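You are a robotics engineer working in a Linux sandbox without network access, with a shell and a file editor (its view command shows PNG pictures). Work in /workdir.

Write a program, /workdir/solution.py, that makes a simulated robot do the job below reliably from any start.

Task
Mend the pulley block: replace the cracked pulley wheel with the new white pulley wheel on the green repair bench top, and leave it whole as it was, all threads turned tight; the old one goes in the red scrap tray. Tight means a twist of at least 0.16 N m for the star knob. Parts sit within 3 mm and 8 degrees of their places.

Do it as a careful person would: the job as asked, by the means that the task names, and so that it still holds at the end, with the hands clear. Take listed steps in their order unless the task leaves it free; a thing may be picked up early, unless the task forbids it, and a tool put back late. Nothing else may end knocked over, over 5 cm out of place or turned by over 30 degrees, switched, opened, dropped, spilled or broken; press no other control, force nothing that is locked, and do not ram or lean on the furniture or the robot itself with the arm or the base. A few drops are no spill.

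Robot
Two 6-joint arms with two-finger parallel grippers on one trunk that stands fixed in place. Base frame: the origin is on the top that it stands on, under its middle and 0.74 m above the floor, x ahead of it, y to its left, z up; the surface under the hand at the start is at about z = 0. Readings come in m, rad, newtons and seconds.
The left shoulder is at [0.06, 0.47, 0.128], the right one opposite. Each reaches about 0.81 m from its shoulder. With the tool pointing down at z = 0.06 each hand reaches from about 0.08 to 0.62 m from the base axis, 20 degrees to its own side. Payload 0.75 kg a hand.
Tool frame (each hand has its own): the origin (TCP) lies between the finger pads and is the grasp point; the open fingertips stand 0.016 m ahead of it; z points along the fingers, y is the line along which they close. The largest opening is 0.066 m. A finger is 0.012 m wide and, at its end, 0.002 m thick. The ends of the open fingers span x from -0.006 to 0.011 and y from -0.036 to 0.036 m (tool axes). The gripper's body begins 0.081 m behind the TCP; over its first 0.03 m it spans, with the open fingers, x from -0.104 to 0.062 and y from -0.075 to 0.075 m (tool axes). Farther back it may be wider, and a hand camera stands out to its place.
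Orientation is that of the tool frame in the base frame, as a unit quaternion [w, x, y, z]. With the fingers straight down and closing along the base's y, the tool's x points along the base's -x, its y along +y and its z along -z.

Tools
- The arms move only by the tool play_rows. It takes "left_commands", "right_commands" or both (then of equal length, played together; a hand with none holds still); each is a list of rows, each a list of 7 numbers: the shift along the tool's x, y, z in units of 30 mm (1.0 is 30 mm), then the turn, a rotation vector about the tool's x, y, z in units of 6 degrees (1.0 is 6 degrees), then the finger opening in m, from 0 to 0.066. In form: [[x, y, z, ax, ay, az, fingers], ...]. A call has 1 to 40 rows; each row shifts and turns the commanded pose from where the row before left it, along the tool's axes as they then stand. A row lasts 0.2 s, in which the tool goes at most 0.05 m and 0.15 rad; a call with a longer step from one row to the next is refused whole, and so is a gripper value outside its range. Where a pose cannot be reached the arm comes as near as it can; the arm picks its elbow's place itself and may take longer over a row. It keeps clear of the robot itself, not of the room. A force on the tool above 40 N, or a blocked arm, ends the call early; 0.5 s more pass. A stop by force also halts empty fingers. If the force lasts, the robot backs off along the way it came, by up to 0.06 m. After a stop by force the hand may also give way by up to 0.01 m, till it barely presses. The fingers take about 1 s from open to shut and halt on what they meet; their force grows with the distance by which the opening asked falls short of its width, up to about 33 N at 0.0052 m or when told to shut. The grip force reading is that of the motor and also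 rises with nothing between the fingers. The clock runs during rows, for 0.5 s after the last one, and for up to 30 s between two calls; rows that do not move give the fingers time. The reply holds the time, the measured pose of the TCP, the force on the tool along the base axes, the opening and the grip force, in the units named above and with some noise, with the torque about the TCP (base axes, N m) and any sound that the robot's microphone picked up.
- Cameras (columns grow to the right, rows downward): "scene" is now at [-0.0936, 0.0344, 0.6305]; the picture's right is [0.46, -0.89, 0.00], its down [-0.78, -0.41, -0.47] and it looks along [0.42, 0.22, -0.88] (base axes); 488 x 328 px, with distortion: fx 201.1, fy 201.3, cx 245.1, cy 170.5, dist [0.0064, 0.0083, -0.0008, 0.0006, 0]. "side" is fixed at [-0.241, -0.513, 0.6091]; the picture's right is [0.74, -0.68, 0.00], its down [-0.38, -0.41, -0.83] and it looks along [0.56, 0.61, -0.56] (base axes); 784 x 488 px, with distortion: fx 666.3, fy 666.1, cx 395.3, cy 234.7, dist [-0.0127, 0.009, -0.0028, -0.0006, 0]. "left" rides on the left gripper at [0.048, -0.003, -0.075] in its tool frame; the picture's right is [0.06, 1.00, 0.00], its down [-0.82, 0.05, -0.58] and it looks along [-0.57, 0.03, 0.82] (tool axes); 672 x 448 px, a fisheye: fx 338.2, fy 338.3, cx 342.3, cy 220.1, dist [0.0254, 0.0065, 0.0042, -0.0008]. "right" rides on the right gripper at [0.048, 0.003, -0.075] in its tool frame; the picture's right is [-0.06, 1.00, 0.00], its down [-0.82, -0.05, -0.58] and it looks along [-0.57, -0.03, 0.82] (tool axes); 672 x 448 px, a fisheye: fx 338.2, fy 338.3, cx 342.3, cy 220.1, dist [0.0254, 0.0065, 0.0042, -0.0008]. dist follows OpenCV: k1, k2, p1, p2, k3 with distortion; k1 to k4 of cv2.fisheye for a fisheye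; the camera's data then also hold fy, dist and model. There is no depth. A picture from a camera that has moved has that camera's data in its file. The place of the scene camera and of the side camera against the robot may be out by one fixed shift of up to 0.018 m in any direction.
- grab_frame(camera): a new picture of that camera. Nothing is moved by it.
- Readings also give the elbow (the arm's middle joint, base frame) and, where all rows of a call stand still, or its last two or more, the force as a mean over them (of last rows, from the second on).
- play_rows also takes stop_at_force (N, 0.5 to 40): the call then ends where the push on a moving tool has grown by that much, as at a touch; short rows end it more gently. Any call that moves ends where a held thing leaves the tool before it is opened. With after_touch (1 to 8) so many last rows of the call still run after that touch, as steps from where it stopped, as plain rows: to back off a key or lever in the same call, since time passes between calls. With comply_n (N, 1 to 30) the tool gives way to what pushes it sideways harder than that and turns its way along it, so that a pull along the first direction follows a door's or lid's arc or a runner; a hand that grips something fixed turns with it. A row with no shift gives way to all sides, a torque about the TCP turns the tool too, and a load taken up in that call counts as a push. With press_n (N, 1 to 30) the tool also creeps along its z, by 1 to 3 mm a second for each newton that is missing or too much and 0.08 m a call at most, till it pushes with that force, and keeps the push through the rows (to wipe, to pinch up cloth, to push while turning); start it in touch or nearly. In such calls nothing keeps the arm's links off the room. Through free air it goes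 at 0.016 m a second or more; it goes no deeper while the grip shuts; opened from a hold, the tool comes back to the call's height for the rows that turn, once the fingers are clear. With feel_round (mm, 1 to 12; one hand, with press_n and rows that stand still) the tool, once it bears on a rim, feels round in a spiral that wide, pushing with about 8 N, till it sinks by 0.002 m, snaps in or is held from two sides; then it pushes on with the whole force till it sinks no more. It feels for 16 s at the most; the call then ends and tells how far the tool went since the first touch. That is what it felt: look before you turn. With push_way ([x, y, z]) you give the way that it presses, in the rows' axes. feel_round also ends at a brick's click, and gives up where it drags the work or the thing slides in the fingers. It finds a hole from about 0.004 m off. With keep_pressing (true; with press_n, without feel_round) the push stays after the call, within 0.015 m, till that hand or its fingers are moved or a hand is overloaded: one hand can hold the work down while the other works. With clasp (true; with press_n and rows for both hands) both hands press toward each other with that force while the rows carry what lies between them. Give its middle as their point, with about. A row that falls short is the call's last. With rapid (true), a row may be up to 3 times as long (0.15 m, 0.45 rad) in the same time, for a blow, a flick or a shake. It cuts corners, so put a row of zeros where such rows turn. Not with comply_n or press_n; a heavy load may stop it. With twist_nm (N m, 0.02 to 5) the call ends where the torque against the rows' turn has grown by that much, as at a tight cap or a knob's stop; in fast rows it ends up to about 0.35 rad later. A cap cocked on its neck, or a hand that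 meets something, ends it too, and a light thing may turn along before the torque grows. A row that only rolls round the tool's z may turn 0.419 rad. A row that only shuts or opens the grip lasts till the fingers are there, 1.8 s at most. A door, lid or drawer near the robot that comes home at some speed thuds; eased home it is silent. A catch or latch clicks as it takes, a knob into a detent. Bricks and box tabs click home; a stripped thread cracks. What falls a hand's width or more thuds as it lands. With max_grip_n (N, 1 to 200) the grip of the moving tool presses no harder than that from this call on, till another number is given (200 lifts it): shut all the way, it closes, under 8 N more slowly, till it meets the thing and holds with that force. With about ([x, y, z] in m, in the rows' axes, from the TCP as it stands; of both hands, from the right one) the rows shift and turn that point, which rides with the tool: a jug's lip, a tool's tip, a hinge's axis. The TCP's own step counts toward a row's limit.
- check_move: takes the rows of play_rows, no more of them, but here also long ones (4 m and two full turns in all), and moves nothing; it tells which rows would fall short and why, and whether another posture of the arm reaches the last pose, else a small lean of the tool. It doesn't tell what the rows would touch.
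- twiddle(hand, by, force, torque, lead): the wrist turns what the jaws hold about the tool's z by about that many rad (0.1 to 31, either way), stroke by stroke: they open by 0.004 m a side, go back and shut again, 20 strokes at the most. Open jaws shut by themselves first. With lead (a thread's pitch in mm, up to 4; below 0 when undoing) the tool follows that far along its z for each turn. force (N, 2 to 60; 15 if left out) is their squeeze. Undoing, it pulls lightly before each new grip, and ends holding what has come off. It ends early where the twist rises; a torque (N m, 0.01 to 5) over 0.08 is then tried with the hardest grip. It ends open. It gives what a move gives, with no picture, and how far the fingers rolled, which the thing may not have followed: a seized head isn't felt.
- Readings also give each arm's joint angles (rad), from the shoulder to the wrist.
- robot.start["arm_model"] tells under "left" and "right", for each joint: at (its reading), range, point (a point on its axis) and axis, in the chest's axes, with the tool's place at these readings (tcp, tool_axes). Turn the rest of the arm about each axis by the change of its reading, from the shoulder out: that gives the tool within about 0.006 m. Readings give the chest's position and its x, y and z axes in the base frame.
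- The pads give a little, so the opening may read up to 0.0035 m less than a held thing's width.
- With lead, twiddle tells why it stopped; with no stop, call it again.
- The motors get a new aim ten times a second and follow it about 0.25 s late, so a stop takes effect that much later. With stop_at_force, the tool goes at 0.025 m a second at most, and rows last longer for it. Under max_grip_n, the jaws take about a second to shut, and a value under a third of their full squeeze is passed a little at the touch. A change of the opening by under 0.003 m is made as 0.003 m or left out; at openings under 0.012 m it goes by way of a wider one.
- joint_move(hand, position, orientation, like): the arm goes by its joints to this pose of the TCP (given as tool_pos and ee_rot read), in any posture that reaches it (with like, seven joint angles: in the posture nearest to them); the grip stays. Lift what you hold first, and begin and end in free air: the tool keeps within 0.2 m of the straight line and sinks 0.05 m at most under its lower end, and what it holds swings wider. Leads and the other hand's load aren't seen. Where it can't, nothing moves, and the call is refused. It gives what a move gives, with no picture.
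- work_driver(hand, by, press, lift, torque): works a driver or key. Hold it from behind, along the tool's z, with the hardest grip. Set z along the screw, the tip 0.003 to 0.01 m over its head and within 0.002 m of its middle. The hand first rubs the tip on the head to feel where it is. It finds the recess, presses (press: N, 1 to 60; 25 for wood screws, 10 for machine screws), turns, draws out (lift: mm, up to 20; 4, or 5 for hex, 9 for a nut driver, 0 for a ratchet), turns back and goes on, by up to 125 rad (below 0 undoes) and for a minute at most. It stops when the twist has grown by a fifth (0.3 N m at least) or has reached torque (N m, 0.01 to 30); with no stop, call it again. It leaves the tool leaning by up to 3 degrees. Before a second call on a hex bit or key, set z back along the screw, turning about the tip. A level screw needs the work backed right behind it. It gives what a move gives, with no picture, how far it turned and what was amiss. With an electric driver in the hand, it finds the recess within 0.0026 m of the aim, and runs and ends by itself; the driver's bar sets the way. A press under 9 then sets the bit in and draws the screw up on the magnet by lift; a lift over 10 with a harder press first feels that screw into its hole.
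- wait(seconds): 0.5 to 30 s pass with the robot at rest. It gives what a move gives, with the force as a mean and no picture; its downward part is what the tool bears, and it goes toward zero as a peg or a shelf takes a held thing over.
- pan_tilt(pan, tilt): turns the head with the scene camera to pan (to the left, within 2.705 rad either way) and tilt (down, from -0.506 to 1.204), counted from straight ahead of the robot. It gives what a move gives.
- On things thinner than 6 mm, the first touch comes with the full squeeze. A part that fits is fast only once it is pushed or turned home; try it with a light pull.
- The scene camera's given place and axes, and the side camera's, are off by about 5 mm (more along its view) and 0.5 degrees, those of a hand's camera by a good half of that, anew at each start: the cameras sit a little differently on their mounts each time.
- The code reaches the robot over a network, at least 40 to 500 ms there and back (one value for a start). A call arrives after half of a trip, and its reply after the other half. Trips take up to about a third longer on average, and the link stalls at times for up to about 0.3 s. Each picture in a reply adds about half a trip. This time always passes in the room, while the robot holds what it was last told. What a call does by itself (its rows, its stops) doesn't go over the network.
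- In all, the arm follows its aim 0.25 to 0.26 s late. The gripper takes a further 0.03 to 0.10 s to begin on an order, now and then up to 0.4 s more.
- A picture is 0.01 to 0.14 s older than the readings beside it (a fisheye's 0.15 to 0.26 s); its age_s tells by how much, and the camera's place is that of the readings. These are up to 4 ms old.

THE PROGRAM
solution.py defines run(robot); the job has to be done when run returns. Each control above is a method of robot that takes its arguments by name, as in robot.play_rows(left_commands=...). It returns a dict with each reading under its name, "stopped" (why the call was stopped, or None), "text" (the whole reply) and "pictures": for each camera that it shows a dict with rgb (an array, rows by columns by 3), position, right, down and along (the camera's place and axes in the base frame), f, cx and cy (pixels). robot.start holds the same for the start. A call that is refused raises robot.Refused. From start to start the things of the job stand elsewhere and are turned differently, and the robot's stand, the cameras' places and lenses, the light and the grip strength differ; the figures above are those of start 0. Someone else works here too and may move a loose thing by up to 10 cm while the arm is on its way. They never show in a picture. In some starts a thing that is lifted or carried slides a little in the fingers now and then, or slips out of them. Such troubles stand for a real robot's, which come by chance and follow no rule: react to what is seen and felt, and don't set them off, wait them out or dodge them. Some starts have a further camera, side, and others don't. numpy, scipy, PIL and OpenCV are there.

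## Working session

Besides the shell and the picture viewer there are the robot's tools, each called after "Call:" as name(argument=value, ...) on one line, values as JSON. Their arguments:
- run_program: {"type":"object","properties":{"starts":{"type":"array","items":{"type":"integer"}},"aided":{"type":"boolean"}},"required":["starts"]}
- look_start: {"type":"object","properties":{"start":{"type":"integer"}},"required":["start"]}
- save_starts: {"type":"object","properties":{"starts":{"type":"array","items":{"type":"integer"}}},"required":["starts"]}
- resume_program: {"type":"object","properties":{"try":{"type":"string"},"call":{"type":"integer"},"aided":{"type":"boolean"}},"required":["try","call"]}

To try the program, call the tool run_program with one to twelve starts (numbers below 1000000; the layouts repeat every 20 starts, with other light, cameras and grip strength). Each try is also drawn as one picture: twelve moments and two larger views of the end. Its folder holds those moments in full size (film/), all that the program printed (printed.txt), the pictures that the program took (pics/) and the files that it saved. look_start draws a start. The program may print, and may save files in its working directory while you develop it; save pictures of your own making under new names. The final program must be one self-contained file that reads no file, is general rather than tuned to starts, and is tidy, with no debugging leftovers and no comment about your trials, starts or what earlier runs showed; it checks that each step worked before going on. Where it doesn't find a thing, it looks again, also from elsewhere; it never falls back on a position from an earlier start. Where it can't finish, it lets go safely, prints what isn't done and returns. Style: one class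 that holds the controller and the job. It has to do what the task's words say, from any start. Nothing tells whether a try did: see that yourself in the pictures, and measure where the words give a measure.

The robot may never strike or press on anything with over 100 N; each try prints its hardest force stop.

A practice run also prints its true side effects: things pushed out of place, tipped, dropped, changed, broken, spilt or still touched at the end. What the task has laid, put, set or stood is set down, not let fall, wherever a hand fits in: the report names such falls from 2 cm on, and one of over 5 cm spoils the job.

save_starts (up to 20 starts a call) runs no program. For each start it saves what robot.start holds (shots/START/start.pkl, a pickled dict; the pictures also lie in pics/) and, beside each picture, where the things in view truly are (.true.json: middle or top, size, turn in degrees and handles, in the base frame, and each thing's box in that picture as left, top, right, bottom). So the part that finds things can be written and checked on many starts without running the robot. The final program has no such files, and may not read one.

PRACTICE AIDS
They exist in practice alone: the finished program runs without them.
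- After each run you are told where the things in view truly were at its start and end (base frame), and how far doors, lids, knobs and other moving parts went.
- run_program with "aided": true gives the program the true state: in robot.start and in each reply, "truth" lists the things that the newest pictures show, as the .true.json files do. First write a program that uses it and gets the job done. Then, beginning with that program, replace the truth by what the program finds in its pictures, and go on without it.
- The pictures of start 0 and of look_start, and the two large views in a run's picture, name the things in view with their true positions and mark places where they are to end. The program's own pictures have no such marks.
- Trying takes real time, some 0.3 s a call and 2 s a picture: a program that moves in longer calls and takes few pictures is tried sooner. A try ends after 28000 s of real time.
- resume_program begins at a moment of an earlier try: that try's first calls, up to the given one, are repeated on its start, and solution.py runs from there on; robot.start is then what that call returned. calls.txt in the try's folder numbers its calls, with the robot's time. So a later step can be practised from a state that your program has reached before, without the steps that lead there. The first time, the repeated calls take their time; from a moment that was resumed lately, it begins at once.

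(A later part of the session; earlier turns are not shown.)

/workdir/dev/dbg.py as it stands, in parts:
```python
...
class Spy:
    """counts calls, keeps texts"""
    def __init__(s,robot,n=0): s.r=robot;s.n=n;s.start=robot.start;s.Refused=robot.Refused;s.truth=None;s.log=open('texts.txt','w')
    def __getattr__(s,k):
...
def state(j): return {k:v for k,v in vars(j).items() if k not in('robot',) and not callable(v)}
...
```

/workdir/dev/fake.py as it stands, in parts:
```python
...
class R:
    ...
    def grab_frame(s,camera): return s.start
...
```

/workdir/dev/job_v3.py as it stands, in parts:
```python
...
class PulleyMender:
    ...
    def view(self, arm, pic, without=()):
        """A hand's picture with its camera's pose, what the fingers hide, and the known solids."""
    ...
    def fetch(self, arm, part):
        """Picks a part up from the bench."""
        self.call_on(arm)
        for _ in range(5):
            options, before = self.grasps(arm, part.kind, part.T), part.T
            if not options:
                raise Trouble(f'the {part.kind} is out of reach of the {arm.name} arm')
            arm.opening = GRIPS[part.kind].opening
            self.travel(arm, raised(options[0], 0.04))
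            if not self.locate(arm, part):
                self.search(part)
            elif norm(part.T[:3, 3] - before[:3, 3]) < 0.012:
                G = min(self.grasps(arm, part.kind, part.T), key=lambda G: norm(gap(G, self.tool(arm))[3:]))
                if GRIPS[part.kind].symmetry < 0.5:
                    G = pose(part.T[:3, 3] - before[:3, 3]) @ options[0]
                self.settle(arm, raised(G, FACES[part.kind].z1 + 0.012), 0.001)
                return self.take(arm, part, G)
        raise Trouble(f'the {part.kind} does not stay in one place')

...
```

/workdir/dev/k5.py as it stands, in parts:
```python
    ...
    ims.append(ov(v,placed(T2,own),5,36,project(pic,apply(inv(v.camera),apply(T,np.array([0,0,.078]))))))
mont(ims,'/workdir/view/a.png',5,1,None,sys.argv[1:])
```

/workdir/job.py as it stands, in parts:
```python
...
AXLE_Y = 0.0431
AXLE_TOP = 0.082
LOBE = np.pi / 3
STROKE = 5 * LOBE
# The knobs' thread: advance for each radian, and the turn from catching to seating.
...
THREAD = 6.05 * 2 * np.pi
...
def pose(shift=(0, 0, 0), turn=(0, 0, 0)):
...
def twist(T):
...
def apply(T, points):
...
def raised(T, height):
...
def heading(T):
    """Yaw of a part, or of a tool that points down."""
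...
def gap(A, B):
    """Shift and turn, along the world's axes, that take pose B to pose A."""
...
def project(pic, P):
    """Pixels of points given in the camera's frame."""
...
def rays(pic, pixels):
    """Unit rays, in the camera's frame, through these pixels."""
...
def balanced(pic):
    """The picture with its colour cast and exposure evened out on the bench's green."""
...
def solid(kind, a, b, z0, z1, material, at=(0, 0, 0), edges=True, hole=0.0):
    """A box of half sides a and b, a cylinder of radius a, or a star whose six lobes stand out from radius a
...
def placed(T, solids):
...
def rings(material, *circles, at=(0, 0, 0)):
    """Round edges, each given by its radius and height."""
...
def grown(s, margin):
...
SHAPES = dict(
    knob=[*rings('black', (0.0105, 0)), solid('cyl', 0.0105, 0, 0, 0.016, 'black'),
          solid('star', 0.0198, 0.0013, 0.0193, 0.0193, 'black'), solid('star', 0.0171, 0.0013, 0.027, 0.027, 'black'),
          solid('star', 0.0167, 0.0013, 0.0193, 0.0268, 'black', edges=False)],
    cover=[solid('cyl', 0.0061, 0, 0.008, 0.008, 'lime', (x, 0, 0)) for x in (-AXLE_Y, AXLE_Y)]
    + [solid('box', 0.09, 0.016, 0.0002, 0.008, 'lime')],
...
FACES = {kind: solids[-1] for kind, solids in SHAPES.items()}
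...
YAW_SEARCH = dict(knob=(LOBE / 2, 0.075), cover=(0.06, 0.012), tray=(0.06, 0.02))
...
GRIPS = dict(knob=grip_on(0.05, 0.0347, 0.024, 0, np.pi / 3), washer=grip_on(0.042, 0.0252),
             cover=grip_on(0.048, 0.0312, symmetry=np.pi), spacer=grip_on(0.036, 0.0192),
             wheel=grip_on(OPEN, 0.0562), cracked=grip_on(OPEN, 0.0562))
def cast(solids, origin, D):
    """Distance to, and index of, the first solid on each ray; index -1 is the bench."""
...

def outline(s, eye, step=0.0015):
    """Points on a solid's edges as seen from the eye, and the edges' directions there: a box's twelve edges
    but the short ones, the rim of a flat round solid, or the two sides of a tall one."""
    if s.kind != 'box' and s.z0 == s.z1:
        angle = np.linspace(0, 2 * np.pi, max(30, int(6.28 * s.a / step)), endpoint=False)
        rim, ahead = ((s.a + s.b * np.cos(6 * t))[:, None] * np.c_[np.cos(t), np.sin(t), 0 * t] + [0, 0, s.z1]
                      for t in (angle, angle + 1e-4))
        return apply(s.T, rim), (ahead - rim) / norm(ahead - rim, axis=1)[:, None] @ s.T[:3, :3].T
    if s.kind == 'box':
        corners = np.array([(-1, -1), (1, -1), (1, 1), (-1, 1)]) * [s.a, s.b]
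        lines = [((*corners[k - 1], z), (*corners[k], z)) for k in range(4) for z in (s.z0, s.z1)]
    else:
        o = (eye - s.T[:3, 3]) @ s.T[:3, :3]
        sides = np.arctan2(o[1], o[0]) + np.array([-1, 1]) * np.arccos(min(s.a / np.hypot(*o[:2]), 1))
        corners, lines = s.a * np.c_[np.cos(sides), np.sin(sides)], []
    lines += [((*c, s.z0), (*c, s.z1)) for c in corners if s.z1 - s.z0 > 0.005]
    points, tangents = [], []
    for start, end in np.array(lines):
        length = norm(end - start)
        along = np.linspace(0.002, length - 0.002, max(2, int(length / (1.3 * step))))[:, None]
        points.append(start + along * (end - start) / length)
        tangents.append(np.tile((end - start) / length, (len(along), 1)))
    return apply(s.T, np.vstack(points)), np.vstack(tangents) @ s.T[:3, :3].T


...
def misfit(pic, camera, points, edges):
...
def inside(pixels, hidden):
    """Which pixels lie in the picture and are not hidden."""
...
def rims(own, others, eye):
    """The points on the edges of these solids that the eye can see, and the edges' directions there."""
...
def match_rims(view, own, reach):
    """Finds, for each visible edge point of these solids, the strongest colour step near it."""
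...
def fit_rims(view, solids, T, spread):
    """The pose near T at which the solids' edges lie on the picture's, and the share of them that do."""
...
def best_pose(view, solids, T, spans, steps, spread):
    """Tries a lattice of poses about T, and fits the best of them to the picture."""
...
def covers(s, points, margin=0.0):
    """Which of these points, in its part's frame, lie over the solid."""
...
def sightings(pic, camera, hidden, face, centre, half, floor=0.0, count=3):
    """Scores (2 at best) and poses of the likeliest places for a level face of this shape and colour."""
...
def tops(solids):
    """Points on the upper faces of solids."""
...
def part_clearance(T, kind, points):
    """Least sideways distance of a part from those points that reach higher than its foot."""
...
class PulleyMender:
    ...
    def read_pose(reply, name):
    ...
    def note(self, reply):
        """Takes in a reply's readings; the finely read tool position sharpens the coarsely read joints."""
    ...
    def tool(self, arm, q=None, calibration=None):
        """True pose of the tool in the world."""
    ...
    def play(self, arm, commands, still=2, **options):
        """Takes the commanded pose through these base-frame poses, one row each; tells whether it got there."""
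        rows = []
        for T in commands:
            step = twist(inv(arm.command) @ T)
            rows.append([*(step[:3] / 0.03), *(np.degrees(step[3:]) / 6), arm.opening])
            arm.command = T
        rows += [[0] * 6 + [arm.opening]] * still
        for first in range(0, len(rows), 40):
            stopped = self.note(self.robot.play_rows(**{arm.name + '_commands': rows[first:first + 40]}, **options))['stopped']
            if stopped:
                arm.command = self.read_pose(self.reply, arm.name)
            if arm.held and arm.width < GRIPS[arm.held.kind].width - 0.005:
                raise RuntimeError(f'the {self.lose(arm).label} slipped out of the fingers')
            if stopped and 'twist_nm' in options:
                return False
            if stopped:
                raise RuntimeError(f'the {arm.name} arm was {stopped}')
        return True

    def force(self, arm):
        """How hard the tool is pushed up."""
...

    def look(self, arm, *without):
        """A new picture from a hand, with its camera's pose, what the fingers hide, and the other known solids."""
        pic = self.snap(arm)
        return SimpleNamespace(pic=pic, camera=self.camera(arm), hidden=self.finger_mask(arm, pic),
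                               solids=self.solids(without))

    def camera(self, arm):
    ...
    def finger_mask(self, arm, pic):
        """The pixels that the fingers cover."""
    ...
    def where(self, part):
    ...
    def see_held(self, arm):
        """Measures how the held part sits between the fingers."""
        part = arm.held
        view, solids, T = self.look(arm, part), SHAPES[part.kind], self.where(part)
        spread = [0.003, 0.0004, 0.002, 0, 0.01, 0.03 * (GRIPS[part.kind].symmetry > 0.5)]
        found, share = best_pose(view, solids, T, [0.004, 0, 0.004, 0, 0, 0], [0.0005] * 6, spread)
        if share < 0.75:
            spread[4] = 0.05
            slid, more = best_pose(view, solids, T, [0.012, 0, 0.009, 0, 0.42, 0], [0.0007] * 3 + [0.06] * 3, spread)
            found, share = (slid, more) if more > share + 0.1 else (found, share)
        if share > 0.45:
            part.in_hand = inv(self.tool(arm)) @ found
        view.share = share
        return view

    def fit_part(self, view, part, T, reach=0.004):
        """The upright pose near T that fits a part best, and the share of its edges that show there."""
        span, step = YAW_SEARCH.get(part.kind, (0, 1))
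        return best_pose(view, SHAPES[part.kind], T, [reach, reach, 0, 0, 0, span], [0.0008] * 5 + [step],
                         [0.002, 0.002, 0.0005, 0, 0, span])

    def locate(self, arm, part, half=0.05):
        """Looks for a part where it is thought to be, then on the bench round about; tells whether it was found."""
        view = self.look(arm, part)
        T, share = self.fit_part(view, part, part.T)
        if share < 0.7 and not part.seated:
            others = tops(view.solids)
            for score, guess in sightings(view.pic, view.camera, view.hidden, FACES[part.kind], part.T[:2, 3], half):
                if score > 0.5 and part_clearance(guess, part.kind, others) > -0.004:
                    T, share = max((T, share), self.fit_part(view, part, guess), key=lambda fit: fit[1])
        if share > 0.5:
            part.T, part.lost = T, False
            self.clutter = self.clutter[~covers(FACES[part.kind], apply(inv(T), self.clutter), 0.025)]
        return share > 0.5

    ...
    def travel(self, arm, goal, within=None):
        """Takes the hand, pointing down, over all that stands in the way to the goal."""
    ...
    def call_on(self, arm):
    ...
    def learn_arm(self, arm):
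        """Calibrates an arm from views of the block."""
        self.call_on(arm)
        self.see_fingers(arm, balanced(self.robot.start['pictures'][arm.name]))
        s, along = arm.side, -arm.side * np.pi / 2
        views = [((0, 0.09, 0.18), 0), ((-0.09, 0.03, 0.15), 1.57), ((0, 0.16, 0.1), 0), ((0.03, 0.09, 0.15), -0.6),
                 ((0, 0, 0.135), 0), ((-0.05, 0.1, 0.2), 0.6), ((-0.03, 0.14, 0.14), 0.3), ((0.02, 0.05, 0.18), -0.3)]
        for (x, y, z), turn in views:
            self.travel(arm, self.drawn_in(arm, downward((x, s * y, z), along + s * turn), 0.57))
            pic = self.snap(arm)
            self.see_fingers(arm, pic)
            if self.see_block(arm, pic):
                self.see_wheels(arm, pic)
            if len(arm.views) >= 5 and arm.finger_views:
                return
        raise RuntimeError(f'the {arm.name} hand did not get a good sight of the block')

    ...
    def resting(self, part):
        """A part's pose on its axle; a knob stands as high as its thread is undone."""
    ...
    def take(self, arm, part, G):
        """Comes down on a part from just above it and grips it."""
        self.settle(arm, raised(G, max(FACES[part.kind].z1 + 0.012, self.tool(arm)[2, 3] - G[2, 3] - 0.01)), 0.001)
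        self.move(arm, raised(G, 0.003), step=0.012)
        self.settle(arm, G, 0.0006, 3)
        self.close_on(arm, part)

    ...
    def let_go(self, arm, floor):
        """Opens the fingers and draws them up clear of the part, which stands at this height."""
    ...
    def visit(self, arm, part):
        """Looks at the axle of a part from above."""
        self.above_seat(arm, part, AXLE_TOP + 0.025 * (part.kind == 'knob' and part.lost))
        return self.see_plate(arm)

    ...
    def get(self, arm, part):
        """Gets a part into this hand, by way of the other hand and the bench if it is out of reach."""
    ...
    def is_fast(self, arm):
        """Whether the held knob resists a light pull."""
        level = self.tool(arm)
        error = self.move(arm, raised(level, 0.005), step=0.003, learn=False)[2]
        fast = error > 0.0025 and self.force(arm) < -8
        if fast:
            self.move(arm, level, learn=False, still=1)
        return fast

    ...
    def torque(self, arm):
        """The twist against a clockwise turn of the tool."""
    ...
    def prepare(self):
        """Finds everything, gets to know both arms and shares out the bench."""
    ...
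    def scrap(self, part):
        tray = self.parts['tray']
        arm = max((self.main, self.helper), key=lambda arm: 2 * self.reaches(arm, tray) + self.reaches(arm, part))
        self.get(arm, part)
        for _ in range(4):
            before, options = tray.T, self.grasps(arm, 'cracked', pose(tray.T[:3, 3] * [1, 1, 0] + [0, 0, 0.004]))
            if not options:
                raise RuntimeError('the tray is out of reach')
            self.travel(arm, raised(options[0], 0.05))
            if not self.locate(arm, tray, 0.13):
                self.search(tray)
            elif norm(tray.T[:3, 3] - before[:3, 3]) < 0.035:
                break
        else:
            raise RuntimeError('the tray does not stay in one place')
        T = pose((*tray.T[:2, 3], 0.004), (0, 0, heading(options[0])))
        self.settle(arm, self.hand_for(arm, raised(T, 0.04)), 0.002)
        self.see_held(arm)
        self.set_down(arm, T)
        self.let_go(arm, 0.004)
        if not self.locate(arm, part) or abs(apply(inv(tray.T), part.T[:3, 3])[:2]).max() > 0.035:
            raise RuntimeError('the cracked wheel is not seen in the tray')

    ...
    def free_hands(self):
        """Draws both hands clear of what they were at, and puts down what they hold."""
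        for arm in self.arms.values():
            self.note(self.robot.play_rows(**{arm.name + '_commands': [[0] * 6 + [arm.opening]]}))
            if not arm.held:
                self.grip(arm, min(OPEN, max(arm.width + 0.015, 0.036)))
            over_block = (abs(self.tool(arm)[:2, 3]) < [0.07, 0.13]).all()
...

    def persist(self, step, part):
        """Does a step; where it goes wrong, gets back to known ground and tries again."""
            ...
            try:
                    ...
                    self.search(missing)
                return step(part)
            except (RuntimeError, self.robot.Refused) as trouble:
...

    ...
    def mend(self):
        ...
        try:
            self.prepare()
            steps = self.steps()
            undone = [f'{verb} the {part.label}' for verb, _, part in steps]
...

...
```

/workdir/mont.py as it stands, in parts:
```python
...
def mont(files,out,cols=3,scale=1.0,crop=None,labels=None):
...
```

```bash
cd /workdir && python3 - <<'E'
s=open('job.py').read()
def rep(a,b,n=1):
    global s
    assert s.count(a)==n,(a,s.count(a))
    s=s.replace(a,b)
rep('''    def look(self, arm, *without):
        """A new picture from a hand, with its camera's pose, what the fingers hide, and the other known solids."""
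        pic = self.snap(arm)
        return SimpleNamespace(pic=pic, camera=self.camera(arm), hidden=self.finger_mask(arm, pic),
                               solids=self.solids(without))
''','''    def look(self, arm, part):
        """A new picture from a hand, with its camera's pose, what the fingers hide, and the solids around a part."""
        pic = self.snap(arm)
        return SimpleNamespace(pic=pic, camera=self.camera(arm), hidden=self.finger_mask(arm, pic),
                               solids=self.solids([part]))
''')
rep('''        span, step = YAW_SEARCH.get(part.kind, (0, 1))
''','''        (span, step), view.solids = YAW_SEARCH.get(part.kind, (0, 1)), self.solids([part])
''')
rep("        view.share = share\n","")
rep('''            others = tops(view.solids)
            for score, guess in sightings(view.pic, view.camera, view.hidden, FACES[part.kind], part.T[:2, 3], half):
                if score > 0.5 and part_clearance(guess, part.kind, others) > -0.004:
                    T, share = max((T, share), self.fit_part(view, part, guess), key=lambda fit: fit[1])
''','''            others, tray = tops(view.solids), self.parts['tray']
            for score, guess in sightings(view.pic, view.camera, view.hidden, FACES[part.kind], part.T[:2, 3], half):
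                if part is not tray and covers(FACES['tray'], apply(inv(tray.T), guess[:3, 3])):
                    guess = raised(guess, TRAY_FLOOR)
                if score > 0.5 and part_clearance(guess, part.kind, others[others[:, 2] > 0.008]) > -0.004:
                    T, share = max((T, share), self.fit_part(view, part, guess), key=lambda fit: fit[1])
''')
rep("AXLE_TOP = 0.082\n","AXLE_TOP = 0.082\nTRAY_FLOOR = 0.004\n")
rep("[1, 1, 0] + [0, 0, 0.004]))","[1, 1, 0] + [0, 0, TRAY_FLOOR]))")
rep("T = pose((*tray.T[:2, 3], 0.004)","T = pose((*tray.T[:2, 3], TRAY_FLOOR)")
rep("self.let_go(arm, 0.004)","self.let_go(arm, TRAY_FLOOR)")
rep("AXLE_TOP + 0.025 * (part.kind == 'knob' and part.lost))","AXLE_TOP + 0.025 * part.lost)")
rep("raised(G, max(FACES[part.kind].z1 + 0.012, self.tool(arm)[2, 3] - G[2, 3] - 0.01)), 0.001)","raised(G, FACES[part.kind].z1 + 0.012), 0.001)")
rep("fast = error > 0.0025 and self.force(arm) < -8","fast = 2500 * error - self.force(arm) > 14.5")
rep("            self.note(self.robot.play_rows(**{arm.name + '_commands': [[0] * 6 + [arm.opening]]}))\n","")
rep("""            self.travel(arm, raised(options[0], 0.05))
""","""            self.call_on(arm)
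            self.travel(arm, raised(options[0], 0.05))
""")
rep('''        rows = []
        for T in commands:
            step = twist(inv(arm.command) @ T)
            rows.append([*(step[:3] / 0.03), *(np.degrees(step[3:]) / 6), arm.opening])
            arm.command = T
        rows += [[0] * 6 + [arm.opening]] * still
        for first in range(0, len(rows), 40):
            stopped = self.note(self.robot.play_rows(**{arm.name + '_commands': rows[first:first + 40]}, **options))['stopped']
            if stopped:
                arm.command = self.read_pose(self.reply, arm.name)
''','''        commands = [arm.command, *commands]
        commands += commands[-1:] * still
        for first in range(0, len(commands) - 1, 40):
            path = commands[first:first + 41]
            steps = [twist(inv(A) @ B) for A, B in zip(path, path[1:])]
            rows = [[*(step[:3] / 0.03), *(np.degrees(step[3:]) / 6), arm.opening] for step in steps]
            stopped = self.note(self.robot.play_rows(**{arm.name + '_commands': rows}, **options))['stopped']
            arm.command = self.read_pose(self.reply, arm.name) if stopped else path[-1]
''')
rep('''    def persist(self, step, part):''','''    def persist(self, step, *part):''')
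rep("return step(part)","return step(*part)")
rep("            self.prepare()\n","            self.persist(self.prepare)\n")
open('job.py','w').write(s)
E
cat > dev/exp3.py <<'E'
from dbg import *
import time,job
NAMES=dict(knob='star knob',washer='thick washer',cover='cover plate',wheel='white pulley',cracked='cracked',tray='scrap tray',spacer='spacer')
_bp=job.best_pose;_fr=job.fit_rims
SH=[]
def fr(*a):
    r=_fr(*a);SH.append(round(float(r[1]),2));return r
job.fit_rims=fr
def sh():
    r=SH[:];SH.clear();return r
class X(PulleyMender):
    def p(j,*a): print(' ',j.robot.n,*a,file=j.robot.log2,flush=True)
    def snap(j,a):
        raw=j.robot.grab_frame(camera=a.name)['pictures'][a.name];tag=':'.join(f for f in (sys._getframe(k).f_code.co_name for k in (2,3,4,5)))
        pickle.dump(dict(pic=raw,state={k:v for k,v in state(j).items() if k not in('spots','clutter')},tag=tag,arm=a.name,truth=j.robot.truth),open(f'look{j.robot.n:03d}.pkl','wb'))
        return balanced(raw)
    def persist(j,step,*part):
        super().persist(step,*part);j.done=getattr(j,'done',-1)+1
        pickle.dump(state(j),open(f'state{j.robot.n:03d}.pkl','wb'));j.p('CHECKPOINT',j.done,step.__name__,[p.label for p in part],'clock',j.reply['clock'],'wall',round(time.time()-j.t0))
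    def show(j,a,tag=''): j.p(tag,'tcp',j.tool(a)[:3,3]*1e3,'w',a.width,'F',j.reply[a.name+'_force'],'q6',round(a.q[5],2))
    def see_block(j,a,pic):
        b=j.tool(a);ok=super().see_block(a,pic);j.p('block',a.name,ok,gap(j.tool(a),b)*1e3);return ok
    def see_plate(j,a):
        v=super().see_plate(a);j.p('plate',twist(j.parts['plate'].T)[[0,1,5]]*1e3,sh());return v
    def see_held(j,a):
        b=a.held.in_hand;v=super().see_held(a);j.p('held',a.held.label,a.held.in_hand[:3,3]*1e3,'change',twist(inv(b)@a.held.in_hand)*1e3,'foot',j.where(a.held)[:3,3]*1e3,sh());return v
    def locate(j,a,p,*k):
        b=p.T;ok=super().locate(a,p,*k);j.p('locate',p.label,ok,p.T[:3,3]*1e3,'change',gap(p.T,b)[[0,1,2,5]]*1e3,sh());return ok
    def is_bare(j,*a):
        r=super().is_bare(*a)
        if not r: j.p('NOT BARE')
        return r
    def search(j,p): j.p('SEARCH',p.label);super().search(p)
    def lose(j,a): j.p('LOST',a.held.label,j.where(a.held)[:3,3]*1e3,j.reply['stopped']);return super().lose(a)
    def free_hands(j): j.p('FREE HANDS',sys.exc_info()[1]);super().free_hands()
    def set_down(j,a,T):
        super().set_down(a,T);j.show(a,'set down %.1f'%((j.where(a.held)[2,3]-T[2,3])*1e3))
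    def thread_on(j,a,T,n):
        super().thread_on(a,T,n);j.show(a,'threaded %.1f %s'%((AXLE_TOP-j.where(a.held)[2,3])*1e3,n*1e3))
    def fit(j,a): super().fit(a);j.p('seat share',sh())
    def close_on(j,a,p):
        try: super().close_on(a,p)
        finally: j.show(a,'gripped %s %s'%(p.label,None if p.in_hand is None else p.in_hand[:3,3]*1e3))
    def is_fast(j,a):
        z=j.tool(a)[2,3];m=j.move
        def mv(*k,**o): e=m(*k,**o);j.p('pull error',round(e[2]*1e3,1),'F',j.force(a));return e
        j.move=mv
        try: r=super().is_fast(a)
        finally: del j.move
        j.p('fast',r);return r
    def stroke(j,a,p,angle,**o):
        r=super().stroke(a,p,angle,**o);j.p('stroke %.2f'%angle,r,'turns %.2f'%(p.thread/6.283),'off',(j.tool(a)[:3,3]-(p.T@GRIPS['knob'].tool)[:3,3])*1e3,'w',a.width,'Fz',j.force(a),'Tz',j.torque(a));return r
def setup(robot,cls=X):
    robot=Spy(robot);j=cls(robot);j.t0=time.time();return j
def resume(robot,path,cls=X):
    n=int(path[-7:-4]);robot=Spy(robot,n);j=cls.__new__(cls);vars(j).update(pickle.load(open('/workdir/runs/'+path,'rb')));j.robot=robot;j.t0=time.time();return j
def go_on(j,last=99):
    for _,step,part in j.steps()[j.done:last]: j.persist(step,part)
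    j.call_on(None)
E
python3 - <<'E'
s=open('/workdir/dev/dbg.py').read()
s=s.replace("s.log=open('texts.txt','w')","s.log=open('texts.txt','w');s.log2=open('log.txt','w')")
open('/workdir/dev/dbg.py','w').write(s)
E
cat > dev/off.py <<'E'
from exp3 import *
from mont import mont
import glob,job
class Part:
    lost=False;thread=THREAD;label=property(lambda s:s.kind)
job.Part=Part
def load(run,n):
    d=pickle.load(open(glob.glob(f'/workdir/runs/{run}*/look{n:03d}.pkl')[0],'rb'));j=X.__new__(X);vars(j).update(d['state']);j.robot=SimpleNamespace(truth=d['truth'],n=n,log2=sys.stdout)
    pic=balanced(d['pic']);j.snap=lambda a:pic;j.clutter=np.zeros((0,3))
    return j,j.arms[d['arm']],pic,d['tag']
def ov(v,solids,z=4,half=70,c=None):
    P,_=rims(solids,v.solids,v.camera[:3,3]);p=project(v.pic,apply(inv(v.camera),P));p=p[inside(p,v.hidden)]
    c=np.clip(((p.mean(0) if len(p) else np.array([336,224])) if c is None else np.array(c)).astype(int),half,np.array([672,448])-half);im=v.pic['rgb'].clip(0,255)[c[1]-half:c[1]+half,c[0]-half:c[0]+half,::-1]
    im=cv2.resize((255*(im/255)**.7).astype(np.uint8),None,fx=z,fy=z,interpolation=cv2.INTER_CUBIC)
    for q in p: cv2.circle(im,tuple(np.rint((q-c+half+.5)*z-.5).astype(int)),1,(255,0,255),-1)
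    return im
E
cd dev; cat > t1.py <<'E'
from off import *
for n,k in((61,('knob',-1)),(96,('knob',1)),(339,('knob',-1)),(391,('knob',1)),(31,('knob',-1)),(65,('knob',1)),(389,('knob',-1)),(444,('knob',1)),(116,('washer',-1)),(134,('washer',1)),(153,'cover'),(250,'cover'),(171,('spacer',-1)),(227,('spacer',-1)),(188,'tray'),(190,'tray'),(197,'tray'),(197,('wheel',-1)),(200,'new wheel'),(202,'new wheel')):
    for d in (0,.015):
        j,a,pic,tag=load('009',n);p=j.parts[k]
        if d and p.seated: continue
        p.T=pose((d,-d,0))@p.T;t0=time.time();j.locate(a,p,.13 if k=='tray' else .05);print('      t',round(time.time()-t0,1),end='')
for n,k in((225,'new wheel'),(248,('spacer',-1)),(277,'cover'),(305,('washer',-1)),(337,('washer',1))):
    j,a,pic,tag=load('009',n);p=j.parts[k];v=j.see_plate(a);T,s=j.fit_part(v,p,j.resting(p),.002);print(k,gap(T,p.seat)*1e3,s)
for n,k in((225,('spacer',-1)),(248,'cover'),(277,('washer',-1)),(305,('knob',-1)),(178,'new wheel')):
    j,a,pic,tag=load('009',n);p=j.parts[k];v=j.see_plate(a);p.thread=0;T,s=j.fit_part(v,p,j.resting(p),.002);print('absent',k,s)
for n in (55,90,110,128,147,165):
    j,a,pic,tag=load('009',n);p=a.held;v=j.see_held(a);W=j.where(p);print(j.is_bare(v,p,pose((*W[:2,3],0),(0,0,heading(W)))))
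E
python3 t1.py
```

```text
  61 locate knob True [-112.92  113.54    0.02] change [ -0.06  -0.44   0.02 -12.99] [0.8]
      t 0.1  61 locate knob True [-112.92  113.54    0.05] change [ -15.05   14.56    0.05 2080.13] [0.0, 0.77]
      t 0.2  96 locate knob True [161.79 196.38   0.04] change [ -0.39  -0.55   0.04 -60.14] [0.76]
      t 0.1  96 locate knob True [161.77 196.37   0.02] change [ -15.41   14.44    0.02 2034.37] [0.0, 0.76, 0.15, 0.0]
      t 0.3  339 locate knob True [-112.83  113.82   -0.04] change [ 0.17  0.82 -0.04 -8.27] [0.81]
      t 0.1  339 locate knob True [-112.85  113.84    0.02] change [ -14.85   15.84    0.02 1035.35] [0.0, 0.82, 0.0]
      t 0.2  391 locate knob True [161.62 196.79  -0.34] change [-0.38 -0.21 -0.34  1.49] [0.8]
      t 0.1  391 locate knob True [161.64 196.79  -0.34] change [ -15.36   14.79   -0.34 1046.65] [0.0, 0.8, 0.0]
      t 0.2  31 locate knob True [  0.45 -43.09  70.73] change [ 0.45  0.01 -0.27 -3.81] [0.8]
      t 0.1  65 locate knob True [-0.43 43.43 70.57] change [-0.43  0.33 -0.43 -5.81] [0.87]
      t 0.1  389 locate knob True [ -0.37 -43.32  70.54] change [ -0.37  -0.22  -0.46 133.88] [0.55]
      t 0.1  444 locate knob True [-0.02 43.18 70.77] change [  -0.02    0.08   -0.23 -398.79] [0.62]
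      t 0.1  116 locate washer True [  7.06 185.07  -0.07] change [ 0.22  0.08 -0.07 -0.  ] [0.9]
      t 0.0  116 locate washer True [  7.06 185.07  -0.07] change [ -14.78   15.08   -0.07 1568.95] [0.08, 0.89, 0.28]
      t 0.1  134 locate washer True [ 79.45 197.03  -0.17] change [ 0.01  0.7  -0.17 -0.  ] [0.83]
      t 0.0  134 locate washer True [ 79.47 197.01  -0.23] change [ -14.98   15.67   -0.23 1569.75] [0.06, 0.81]
      t 0.1  153 locate cover True [-150.41   42.51    0.91] change [-1.12  0.77  0.91 -2.95] [0.86]
      t 0.1  153 locate cover True [-150.41   42.51    0.91] change [ -16.12   15.77    0.91 3138.63] [0.59, 0.86, 0.38]
      t 0.4  250 locate cover True [-150.39   42.87    0.79] change [-0.39  1.87  0.79 -3.17] [0.87]
      t 0.1  250 locate cover True [-150.39   42.87    0.79] change [ -15.39   16.87    0.79 3138.42] [0.59, 0.87, 0.41]
      t 0.4  171 locate spacer True [-174.07  159.41   -0.46] change [-0.7   0.85 -0.46 -0.  ] [0.93]
      t 0.0  171 locate spacer True [-174.07  159.41   -0.47] change [-15.69  15.85  -0.47 781.33] [0.0, 0.95]
      t 0.1  227 locate spacer True [-173.76  159.64   -0.41] change [ 0.24  1.64 -0.41 -0.  ] [0.93]
      t 0.0  227 locate spacer True [-173.76  159.64   -0.41] change [-14.76  16.64  -0.41 785.4 ] [0.04, 0.95]
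      t 0.1  188 locate tray False [ -49.81 -205.12    0.  ] change [0. 0. 0. 0.] [0.16]
      t 0.2  188 locate tray False [ -34.81 -220.12    0.  ] change [0. 0. 0. 0.] [0.06]
      t 0.2  190 locate tray True [ -76.07 -203.35    0.44] change [-0.07 -0.35  0.44  4.97] [0.53]
      t 0.2  190 locate tray False [ -61. -218.    0.] change [0. 0. 0. 0.] [0.22]
      t 0.2  197 locate tray True [ -76.05 -202.97    0.18] change [  -0.05    0.03    0.18 1576.19] [0.64, 0.66]
      t 0.2  197 locate tray True [ -76.05 -202.97    0.18] change [ -15.05   15.03    0.18 1576.19] [0.16, 0.66]
      t 0.2  197 locate cracked True [ -75.26 -200.71    3.48] change [ 0.32  0.41 -0.52  0.  ] [0.88]
      t 0.0  197 locate cracked True [ -75.26 -200.72    3.48] change [  -14.67    15.41    -0.52 -1312.07] [0.11, 0.89]
      t 0.1  200 locate wheel True [-74.41 221.79  -0.11] change [ 10.58   7.68  -0.11 -87.27] [0.08, 0.93]
      t 0.1  200 locate wheel True [-74.41 221.79  -0.11] change [ -4.42  22.68  -0.11 -87.27] [0.11, 0.93]
      t 0.1  202 locate wheel True [-74.53 221.63  -0.2 ] change [ 0.47  0.63 -0.2  -0.  ] [0.91]
      t 0.0  202 locate wheel True [-74.53 221.63  -0.2 ] change [  -14.53    15.63    -0.2  -1239.18] [0.09, 0.92]
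      t 0.1  225 plate [-0.01  0.13 -2.42] [0.72]
new wheel [ 0.11  0.35 -0.48  0.    0.   -2.42] 0.8942731277533039
  248 plate [-0.34 -0.18 -0.03] [0.89, 0.77]
('spacer', -1) [-0.44  0.18  0.2   0.    0.   -0.03] 0.547945205479452
  277 plate [-0.27  0.02 -0.21] [0.55, 0.61]
cover [-0.58  0.58  0.56 -0.    0.   -4.16] 0.9834254143646409
  305 plate [-0.29 -0.65  0.  ] [0.98, 0.6]
('washer', -1) [ 0.41 -0.54  0.22  0.    0.    0.  ] 0.898989898989899
  337 plate [-0.01 -0.39 -0.53] [0.9, 0.75]
('washer', 1) [ 0.55  0.39 -0.2  -0.    0.   -0.53] 0.8979591836734694
  225 plate [-0.01  0.13 -2.42] [0.9, 0.72]
absent ('spacer', -1) 0.4594594594594595
  248 plate [-0.34 -0.18 -0.03] [0.46, 0.77]
absent cover 0.31007751937984496
  277 plate [-0.27  0.02 -0.21] [0.31, 0.61]
absent ('washer', -1) 0.12222222222222222
  305 plate [-0.29 -0.65  0.  ] [0.12, 0.6]
absent ('knob', -1) 0.21782178217821782
  178 plate [ 0.18  1.03 -5.75] [0.22, 0.67]
absent new wheel 0.900523560209424
  55 held knob [ 2.06  0.02 30.7 ] change [-1.41  0.02 -0.04 -0.   59.09 -5.34] foot [-112.55  116.18   43.99] [0.9, 0.66, 0.84]
True
  90 held knob [-0.45 -0.11 22.7 ] change [  0.29  -0.11  -0.01   0.    10.21 -46.65] foot [160.44 197.25  45.28] [0.72, 0.76]
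True
  110 held washer [ 4.6   0.09 17.72] change [-0.32  0.09  0.01  0.    3.4  -0.  ] foot [  5.87 186.19  46.18] [0.99]
True
  128 held washer [ 4.15  0.15 17.69] change [-0.19  0.15 -0.22 -0.    8.77  0.  ] foot [ 79.36 198.1   45.36] [0.9]
True
  147 held cover [ 5.02  0.04 15.02] change [-1.6   0.04  0.67  0.   -7.04 -2.1 ] foot [-151.91   43.53   43.4 ] [0.85]
True
  165 held spacer [ 5.13  0.1  17.87] change [-0.89  0.1   0.21  0.    1.97 -0.  ] foot [-175.29  162.85   42.61] [0.87]
True
```

```bash
cd /workdir/dev && cat > k2.py <<'E'
from off import *
from scipy.optimize import least_squares
def shape(g): return [*rings('black',(.0105,0)),solid('cyl',0.0105,0,0,0.016,'black'),solid('star',g[0]-.0004,g[1],g[4],0.0268,'black',edges=False),solid('star',g[0],g[1],.027,.027,'black'),solid('star',g[2],g[3],g[4],g[4],'black')]
g=np.array([.01707,.00128,.0198,.0013,.0193])
V=[]
for n,k in((61,-1),(339,-1),(96,1),(391,1),(31,-1),(65,1),(389,-1),(444,1),(51,-1),(53,-1),(55,-1),(86,1),(88,1),(90,1),(347,-1),(354,-1),(396,1),(404,1)):
    j,a,pic,tag=load('009',n);p=j.parts['knob',k];v=j.look(a,p);T=j.where(p)
    sp=np.array([.002,.002,0.0005,0,0,.55] if a.held is not p else [.001,0.0007,.0007,0,.002,0.05])
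    T1,_=best_pose(v,shape(g),T,sp*[2,a.held is not p,a.held is p,0,0,a.held is not p],[.0005]*3+[.05]*3,sp);V.append([n,v,T1,sp,T])
def pts(P,g0,g):
    top=abs(P[:,2]-.027)<1e-4;low=abs(P[:,2]-g0[4])<1e-5;t=np.arctan2(P[:,1],P[:,0]);Q=P.copy()
    for m,a,b,z in((top,g[0],g[1],.027),(low,g[2],g[3],g[4])):
        r=a+b*np.cos(6*t[m]);Q[m]=np.c_[r*np.cos(t[m]),r*np.sin(t[m]),0*r+z]
    return Q
for it,reach in enumerate((3,2.5,2,2)):
    M=[]
    for n,v,T,sp,T0 in V:
        e=match_rims(v,placed(T,shape(g)),reach);M.append((e,apply(inv(T),e.points)))
    def res(x):
        G=x[:5]*1e-3;o=[]
        for i,((n,v,T,sp,T0),(e,P)) in enumerate(zip(V,M)):
            d=x[5+6*i:11+6*i]*np.maximum(sp,1e-6);T1=T@pose(d[:3],d[3:]);r=misfit(v.pic,v.camera,apply(T1,pts(P,g,G)),e)
            o+=[r/np.sqrt(np.sqrt(1+(r/.5)**2)),twist(inv(T0)@T1)/np.maximum(sp,1e-4)*[1,1,1,1,1,.1]]
        return np.concatenate(o)
    s=least_squares(res,np.r_[g*1e3,np.zeros(6*len(V))],max_nfev=6);g=s.x[:5]*1e-3;print(s.x[:5],s.cost)
    for i,w in enumerate(V): d=s.x[5+6*i:11+6*i]*np.maximum(w[3],1e-6);w[2]=w[2]@pose(d[:3],d[3:])
import matplotlib;matplotlib.use('Agg');import matplotlib.pyplot as plt
f,ax=plt.subplots(2,2,figsize=(12,7))
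for n,v,T,sp,T0 in V:
    T2,q=fit_rims(v,shape(g),T,sp*[3,1,3,0,25,1]);print(n,twist(inv(T0)@T)*1e3,twist(inv(T)@T2)*1e3,round(q,2))
    e=match_rims(v,placed(T,shape(g)),3);P=apply(inv(T),e.points);r=misfit(v.pic,v.camera,e.points,e);E=apply(inv(T),v.camera[:3,3]);t=(np.arctan2(P[:,1],P[:,0])-np.arctan2(E[1],E[0])+np.pi)%(2*np.pi)-np.pi
    for i,m in enumerate((P[:,2]>.026,(P[:,2]<.026)&(P[:,2]>.017))): ax[int(sp[4]>0),i].plot(t[m],r[m],'.')
plt.savefig('/workdir/view/a.png')
E
python3 k2.py
```

```text
[17.06  1.28 19.84  1.28 19.35] 270.2893264825953
[17.05  1.29 19.84  1.27 19.36] 252.6950133541554
[17.03  1.28 19.84  1.27 19.37] 226.00221812723868
[17.03  1.28 19.84  1.27 19.36] 223.81854051725335Traceback (most recent call last):
  File "/workdir/dev/k2.py", line 27, in <module>
    import matplotlib;matplotlib.use('Agg');import matplotlib.pyplot as plt
    ^^^^^^^^^^^^^^^^^
ModuleNotFoundError: No module named 'matplotlib'
```

```bash
cd /workdir/dev && python3 - <<'E'
s=open('k2.py').read()
s=s.replace("import matplotlib;matplotlib.use('Agg');import matplotlib.pyplot as plt\nf,ax=plt.subplots(2,2,figsize=(12,7))","im=np.full((600,1200,3),255,np.uint8);im[150]=im[450]=0")
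s=s.replace("ax[int(sp[4]>0),i].plot(t[m],r[m],'.')","[cv2.circle(im,(int(300+600*i+a*90),int(150+300*(sp[4]>0)-b*40)),2,(n*37%255,n*91%255,n*53%200),-1) for a,b in zip(t[m],r[m])]")
s=s.replace("plt.savefig('/workdir/view/a.png')","cv2.imwrite('/workdir/view/a.png',im)")
open('k2.py','w').write(s)
E
python3 k2.py
```

```text
[17.06  1.28 19.84  1.28 19.35] 270.2893264825953
[17.05  1.29 19.84  1.27 19.36] 252.6950133541554
[17.03  1.28 19.84  1.27 19.37] 226.00221812723868
[17.03  1.28 19.84  1.27 19.36] 223.81854051725335
61 [  0.35   0.29   0.23   0.    -0.   -19.27] [-0.08 -0.01  0.16  0.   -0.   -3.59] 0.74
339 [-0.77  0.34  0.14  0.   -0.   -8.08] [-0.02  0.    0.04  0.   -0.   -1.93] 0.75
96 [  0.65   0.11   0.19   0.    -0.   -60.79] [-0.05 -0.    0.11  0.   -0.   -3.5 ] 0.77
391 [ 0.16 -0.45 -0.11  0.    0.   -1.21] [-0.02  0.1  -0.43  0.    0.    3.57] 0.79
31 [ 0.07 -0.42 -0.09 -0.    0.   -6.73] [-0.03  0.01 -0.13 -0.    0.    1.52] 0.82
65 [ 0.39  0.42 -0.29  0.    0.   -7.05] [-0.06 -0.   -0.21  0.    0.    2.41] 0.89
389 [ -0.18   0.39  -0.28   0.     0.   131.4 ] [ 0.03 -0.22 -0.55  0.   -0.    3.32] 0.59
444 [   0.11    0.04   -0.06   -0.      0.   -396.22] [ 0.02 -0.08 -0.22 -0.   -0.    0.1 ] 0.62
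51 [  0.05  -0.09   0.14   0.     0.21 -11.17] [-0.59 -0.05  0.42 -0.   15.76 -0.99] 0.71
53 [  0.12  -0.01   0.01   0.     0.18 -11.75] [-0.58 -0.01  0.37 -0.   16.56  0.57] 0.65
55 [ 0.36 -0.01 -0.95 -0.    0.83  0.15] [-1.8   0.05  1.09 -0.   55.34 -5.94] 0.85
86 [ -0.06  -0.39   0.44   0.     0.18 -44.07] [ -1.46  -0.07   0.98   0.    43.04 -10.18] 0.7
88 [  0.09  -0.33   0.33   0.     0.19 -32.87] [-1.08 -0.04  0.75  0.   31.79 -6.02] 0.68
90 [  0.37  -0.18   0.16   0.     0.66 -48.97] [-1.37 -0.15  0.98  0.   33.36 -3.47] 0.83
347 [-0.81  0.17 -0.05 -0.    0.08 -6.02] [-0.54  0.    0.37 -0.   13.7   0.83] 0.77
354 [-0.88  0.12 -0.08  0.    0.33 -2.99] [-1.51 -0.14  1.15  0.   35.37  9.19] 0.77
396 [-0.52  0.16 -0.07 -0.    0.03  6.72] [-0.22  0.01  0.13 -0.    6.09 -0.69] 0.69
404 [-0.79  0.17  0.15 -0.    0.21 -0.97] [-0.81  0.01  0.53 -0.   22.91  3.9 ] 0.69
```

View /workdir/view/a.png

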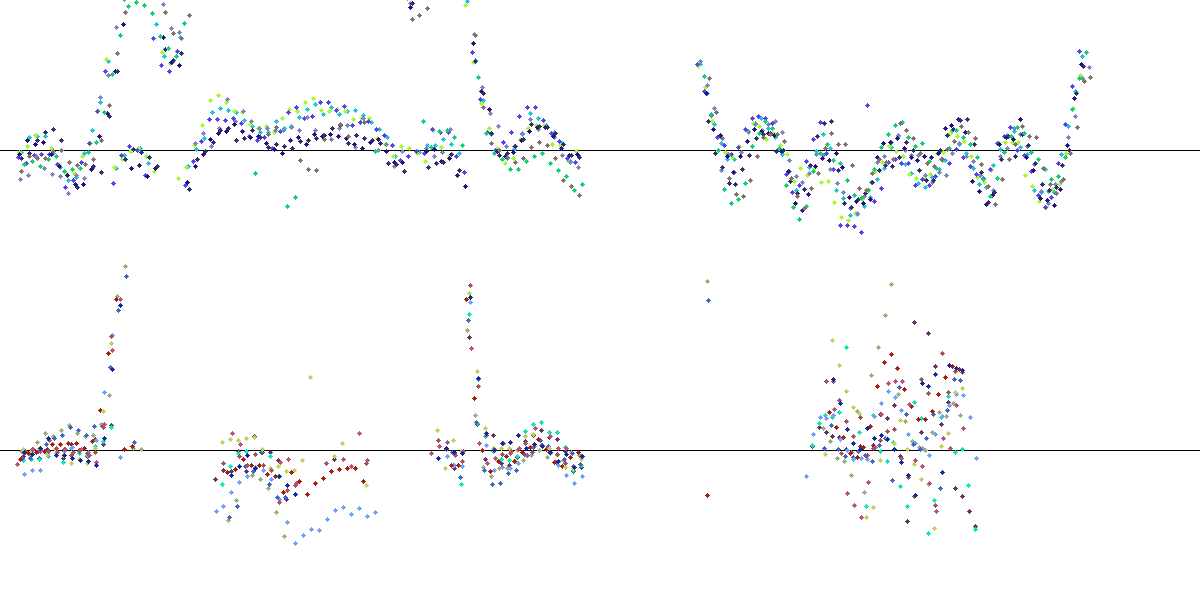

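```bash
cd /workdir && python3 - <<'E'
s=open('job.py').read()
def rep(a,b,n=1):
    global s
    assert s.count(a)==n,(a,s.count(a))
    s=s.replace(a,b)
rep('''        pic = self.snap(arm)
        return SimpleNamespace(pic=pic, camera=self.camera(arm), hidden=self.finger_mask(arm, pic),
                               solids=self.solids([part]))
''','''        pic, camera = self.snap(arm), self.camera(arm)
        hidden = self.finger_mask(arm, pic)
        if arm.held and arm.held is not part:
            hidden |= shadow(pic, camera, placed(self.where(arm.held), [grown(s, 0.002) for s in SHAPES[arm.held.kind]]))
        return SimpleNamespace(pic=pic, camera=camera, hidden=hidden, solids=self.solids([part]))
''')
rep('''def outline(s''','''def shadow(pic, camera, solids):
    """The pixels that these solids cover."""
    rows, columns = pic['rgb'].shape[:2]
    grid = np.mgrid[1.5:rows:4, 1.5:columns:4][::-1]
    who = cast(solids, camera[:3, 3], rays(pic, grid.reshape(2, -1).T) @ camera[:3, :3].T)[1]
    return np.kron(who.reshape(grid.shape[1:]) >= 0, np.ones((4, 4), bool))[:rows, :columns]


def outline(s''')
rep('''        spread = [0.003, 0.0004, 0.002, 0, 0.01, 0.03 * (GRIPS[part.kind].symmetry > 0.5)]
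        found, share = best_pose(view, solids, T, [0.004, 0, 0.004, 0, 0, 0], [0.0005] * 6, spread)
        if share < 0.75:
            spread[4] = 0.05
            slid, more = best_pose(view, solids, T, [0.012, 0, 0.009, 0, 0.42, 0], [0.0007] * 3 + [0.06] * 3, spread)
            found, share = (slid, more) if more > share + 0.1 else (found, share)
''','''        spread = [0.003, 0.0004, 0.002, 0, 0.005, 0.03 * (part.kind in YAW_SEARCH)]
        found, share = best_pose(view, solids, T, [0.012, 0, 0.008, 0, 0, 0], [0.0005] * 6, spread)
        if share < 0.8:
            spread[4] = 0.05
            tilted, more = best_pose(view, solids, T, [0.012, 0, 0.009, 0, 0.42, 0], [0.0007] * 3 + [0.06] * 3, spread)
            if more > share + 0.1 and (part.kind != 'knob' or abs(twist(inv(T) @ tilted)[4]) > 0.08):
                found, share = tilted, more
''')
rep("if share < 0.7 and not part.seated:","if not part.seated:")
rep("if score > 0.5 and part_clearance(guess","if score > 0.35 and part_clearance(guess")
rep("""self.fit_part(view, part, guess), key=lambda fit: fit[1])""","""self.fit_part(view, part, guess, 0.003 + 0.05 * FACES[part.kind].a),
                                   key=lambda fit: fit[1])""")
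open('job.py','w').write(s)
E
cd dev; cat > t2.py <<'E'
from off import *
ims=[]
for n in (188,190,197):
    j,a,pic,tag=load('009',n);p=j.parts['tray'];v=j.look(a,p);print([(round(s,2),T[:2,3]*1e3,heading(T)) for s,T in sightings(v.pic,v.camera,v.hidden,FACES['tray'],p.T[:2,3],.13)])
    p.T=pose((.02,.02,0))@p.T;t0=time.time();j.locate(a,p,.13);print(time.time()-t0)
    ims.append(ov(v,placed(p.T,SHAPES['tray']),1,224))
mont(ims,'/workdir/view/a.png',3,1.3)
E
python3 t2.py
```

```text
[(0.7, array([ -79.81, -200.12]), np.float64(0.17453292519943295)), (0.42, array([ 110.19, -197.62]), np.float64(1.1344640137963142)), (0.33, array([-104.81, -142.62]), np.float64(0.6981317007977318))]
  188 locate tray False [ -29.81 -185.12    0.  ] change [0. 0. 0. 0.] [0.12, 0.46, 0.0]
0.4313831329345703
[(0.67, array([ -76. , -205.5]), np.float64(0.2617993877991494)), (0.41, array([  96.5, -150.5]), np.float64(0.7853981633974483)), (0.33, array([-176. ,  -80.5]), np.float64(0.08726646259971647))]
  190 locate tray True [ -76.32 -203.07    0.07] change [ -20.32  -20.07    0.07 1582.06] [0.15, 0.56, 0.0]
0.4005167484283447
[(0.81, array([ -73.5, -198. ]), np.float64(0.17453292519943295)), (0.43, array([ -11., -193.]), np.float64(-0.0)), (0.33, array([  89., -163.]), np.float64(1.3962634015954636))]
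  197 locate tray True [ -76.05 -202.97    0.18] change [ -20.05  -19.97    0.18 1576.19] [0.11, 0.66, 0.1]
0.4391441345214844
```

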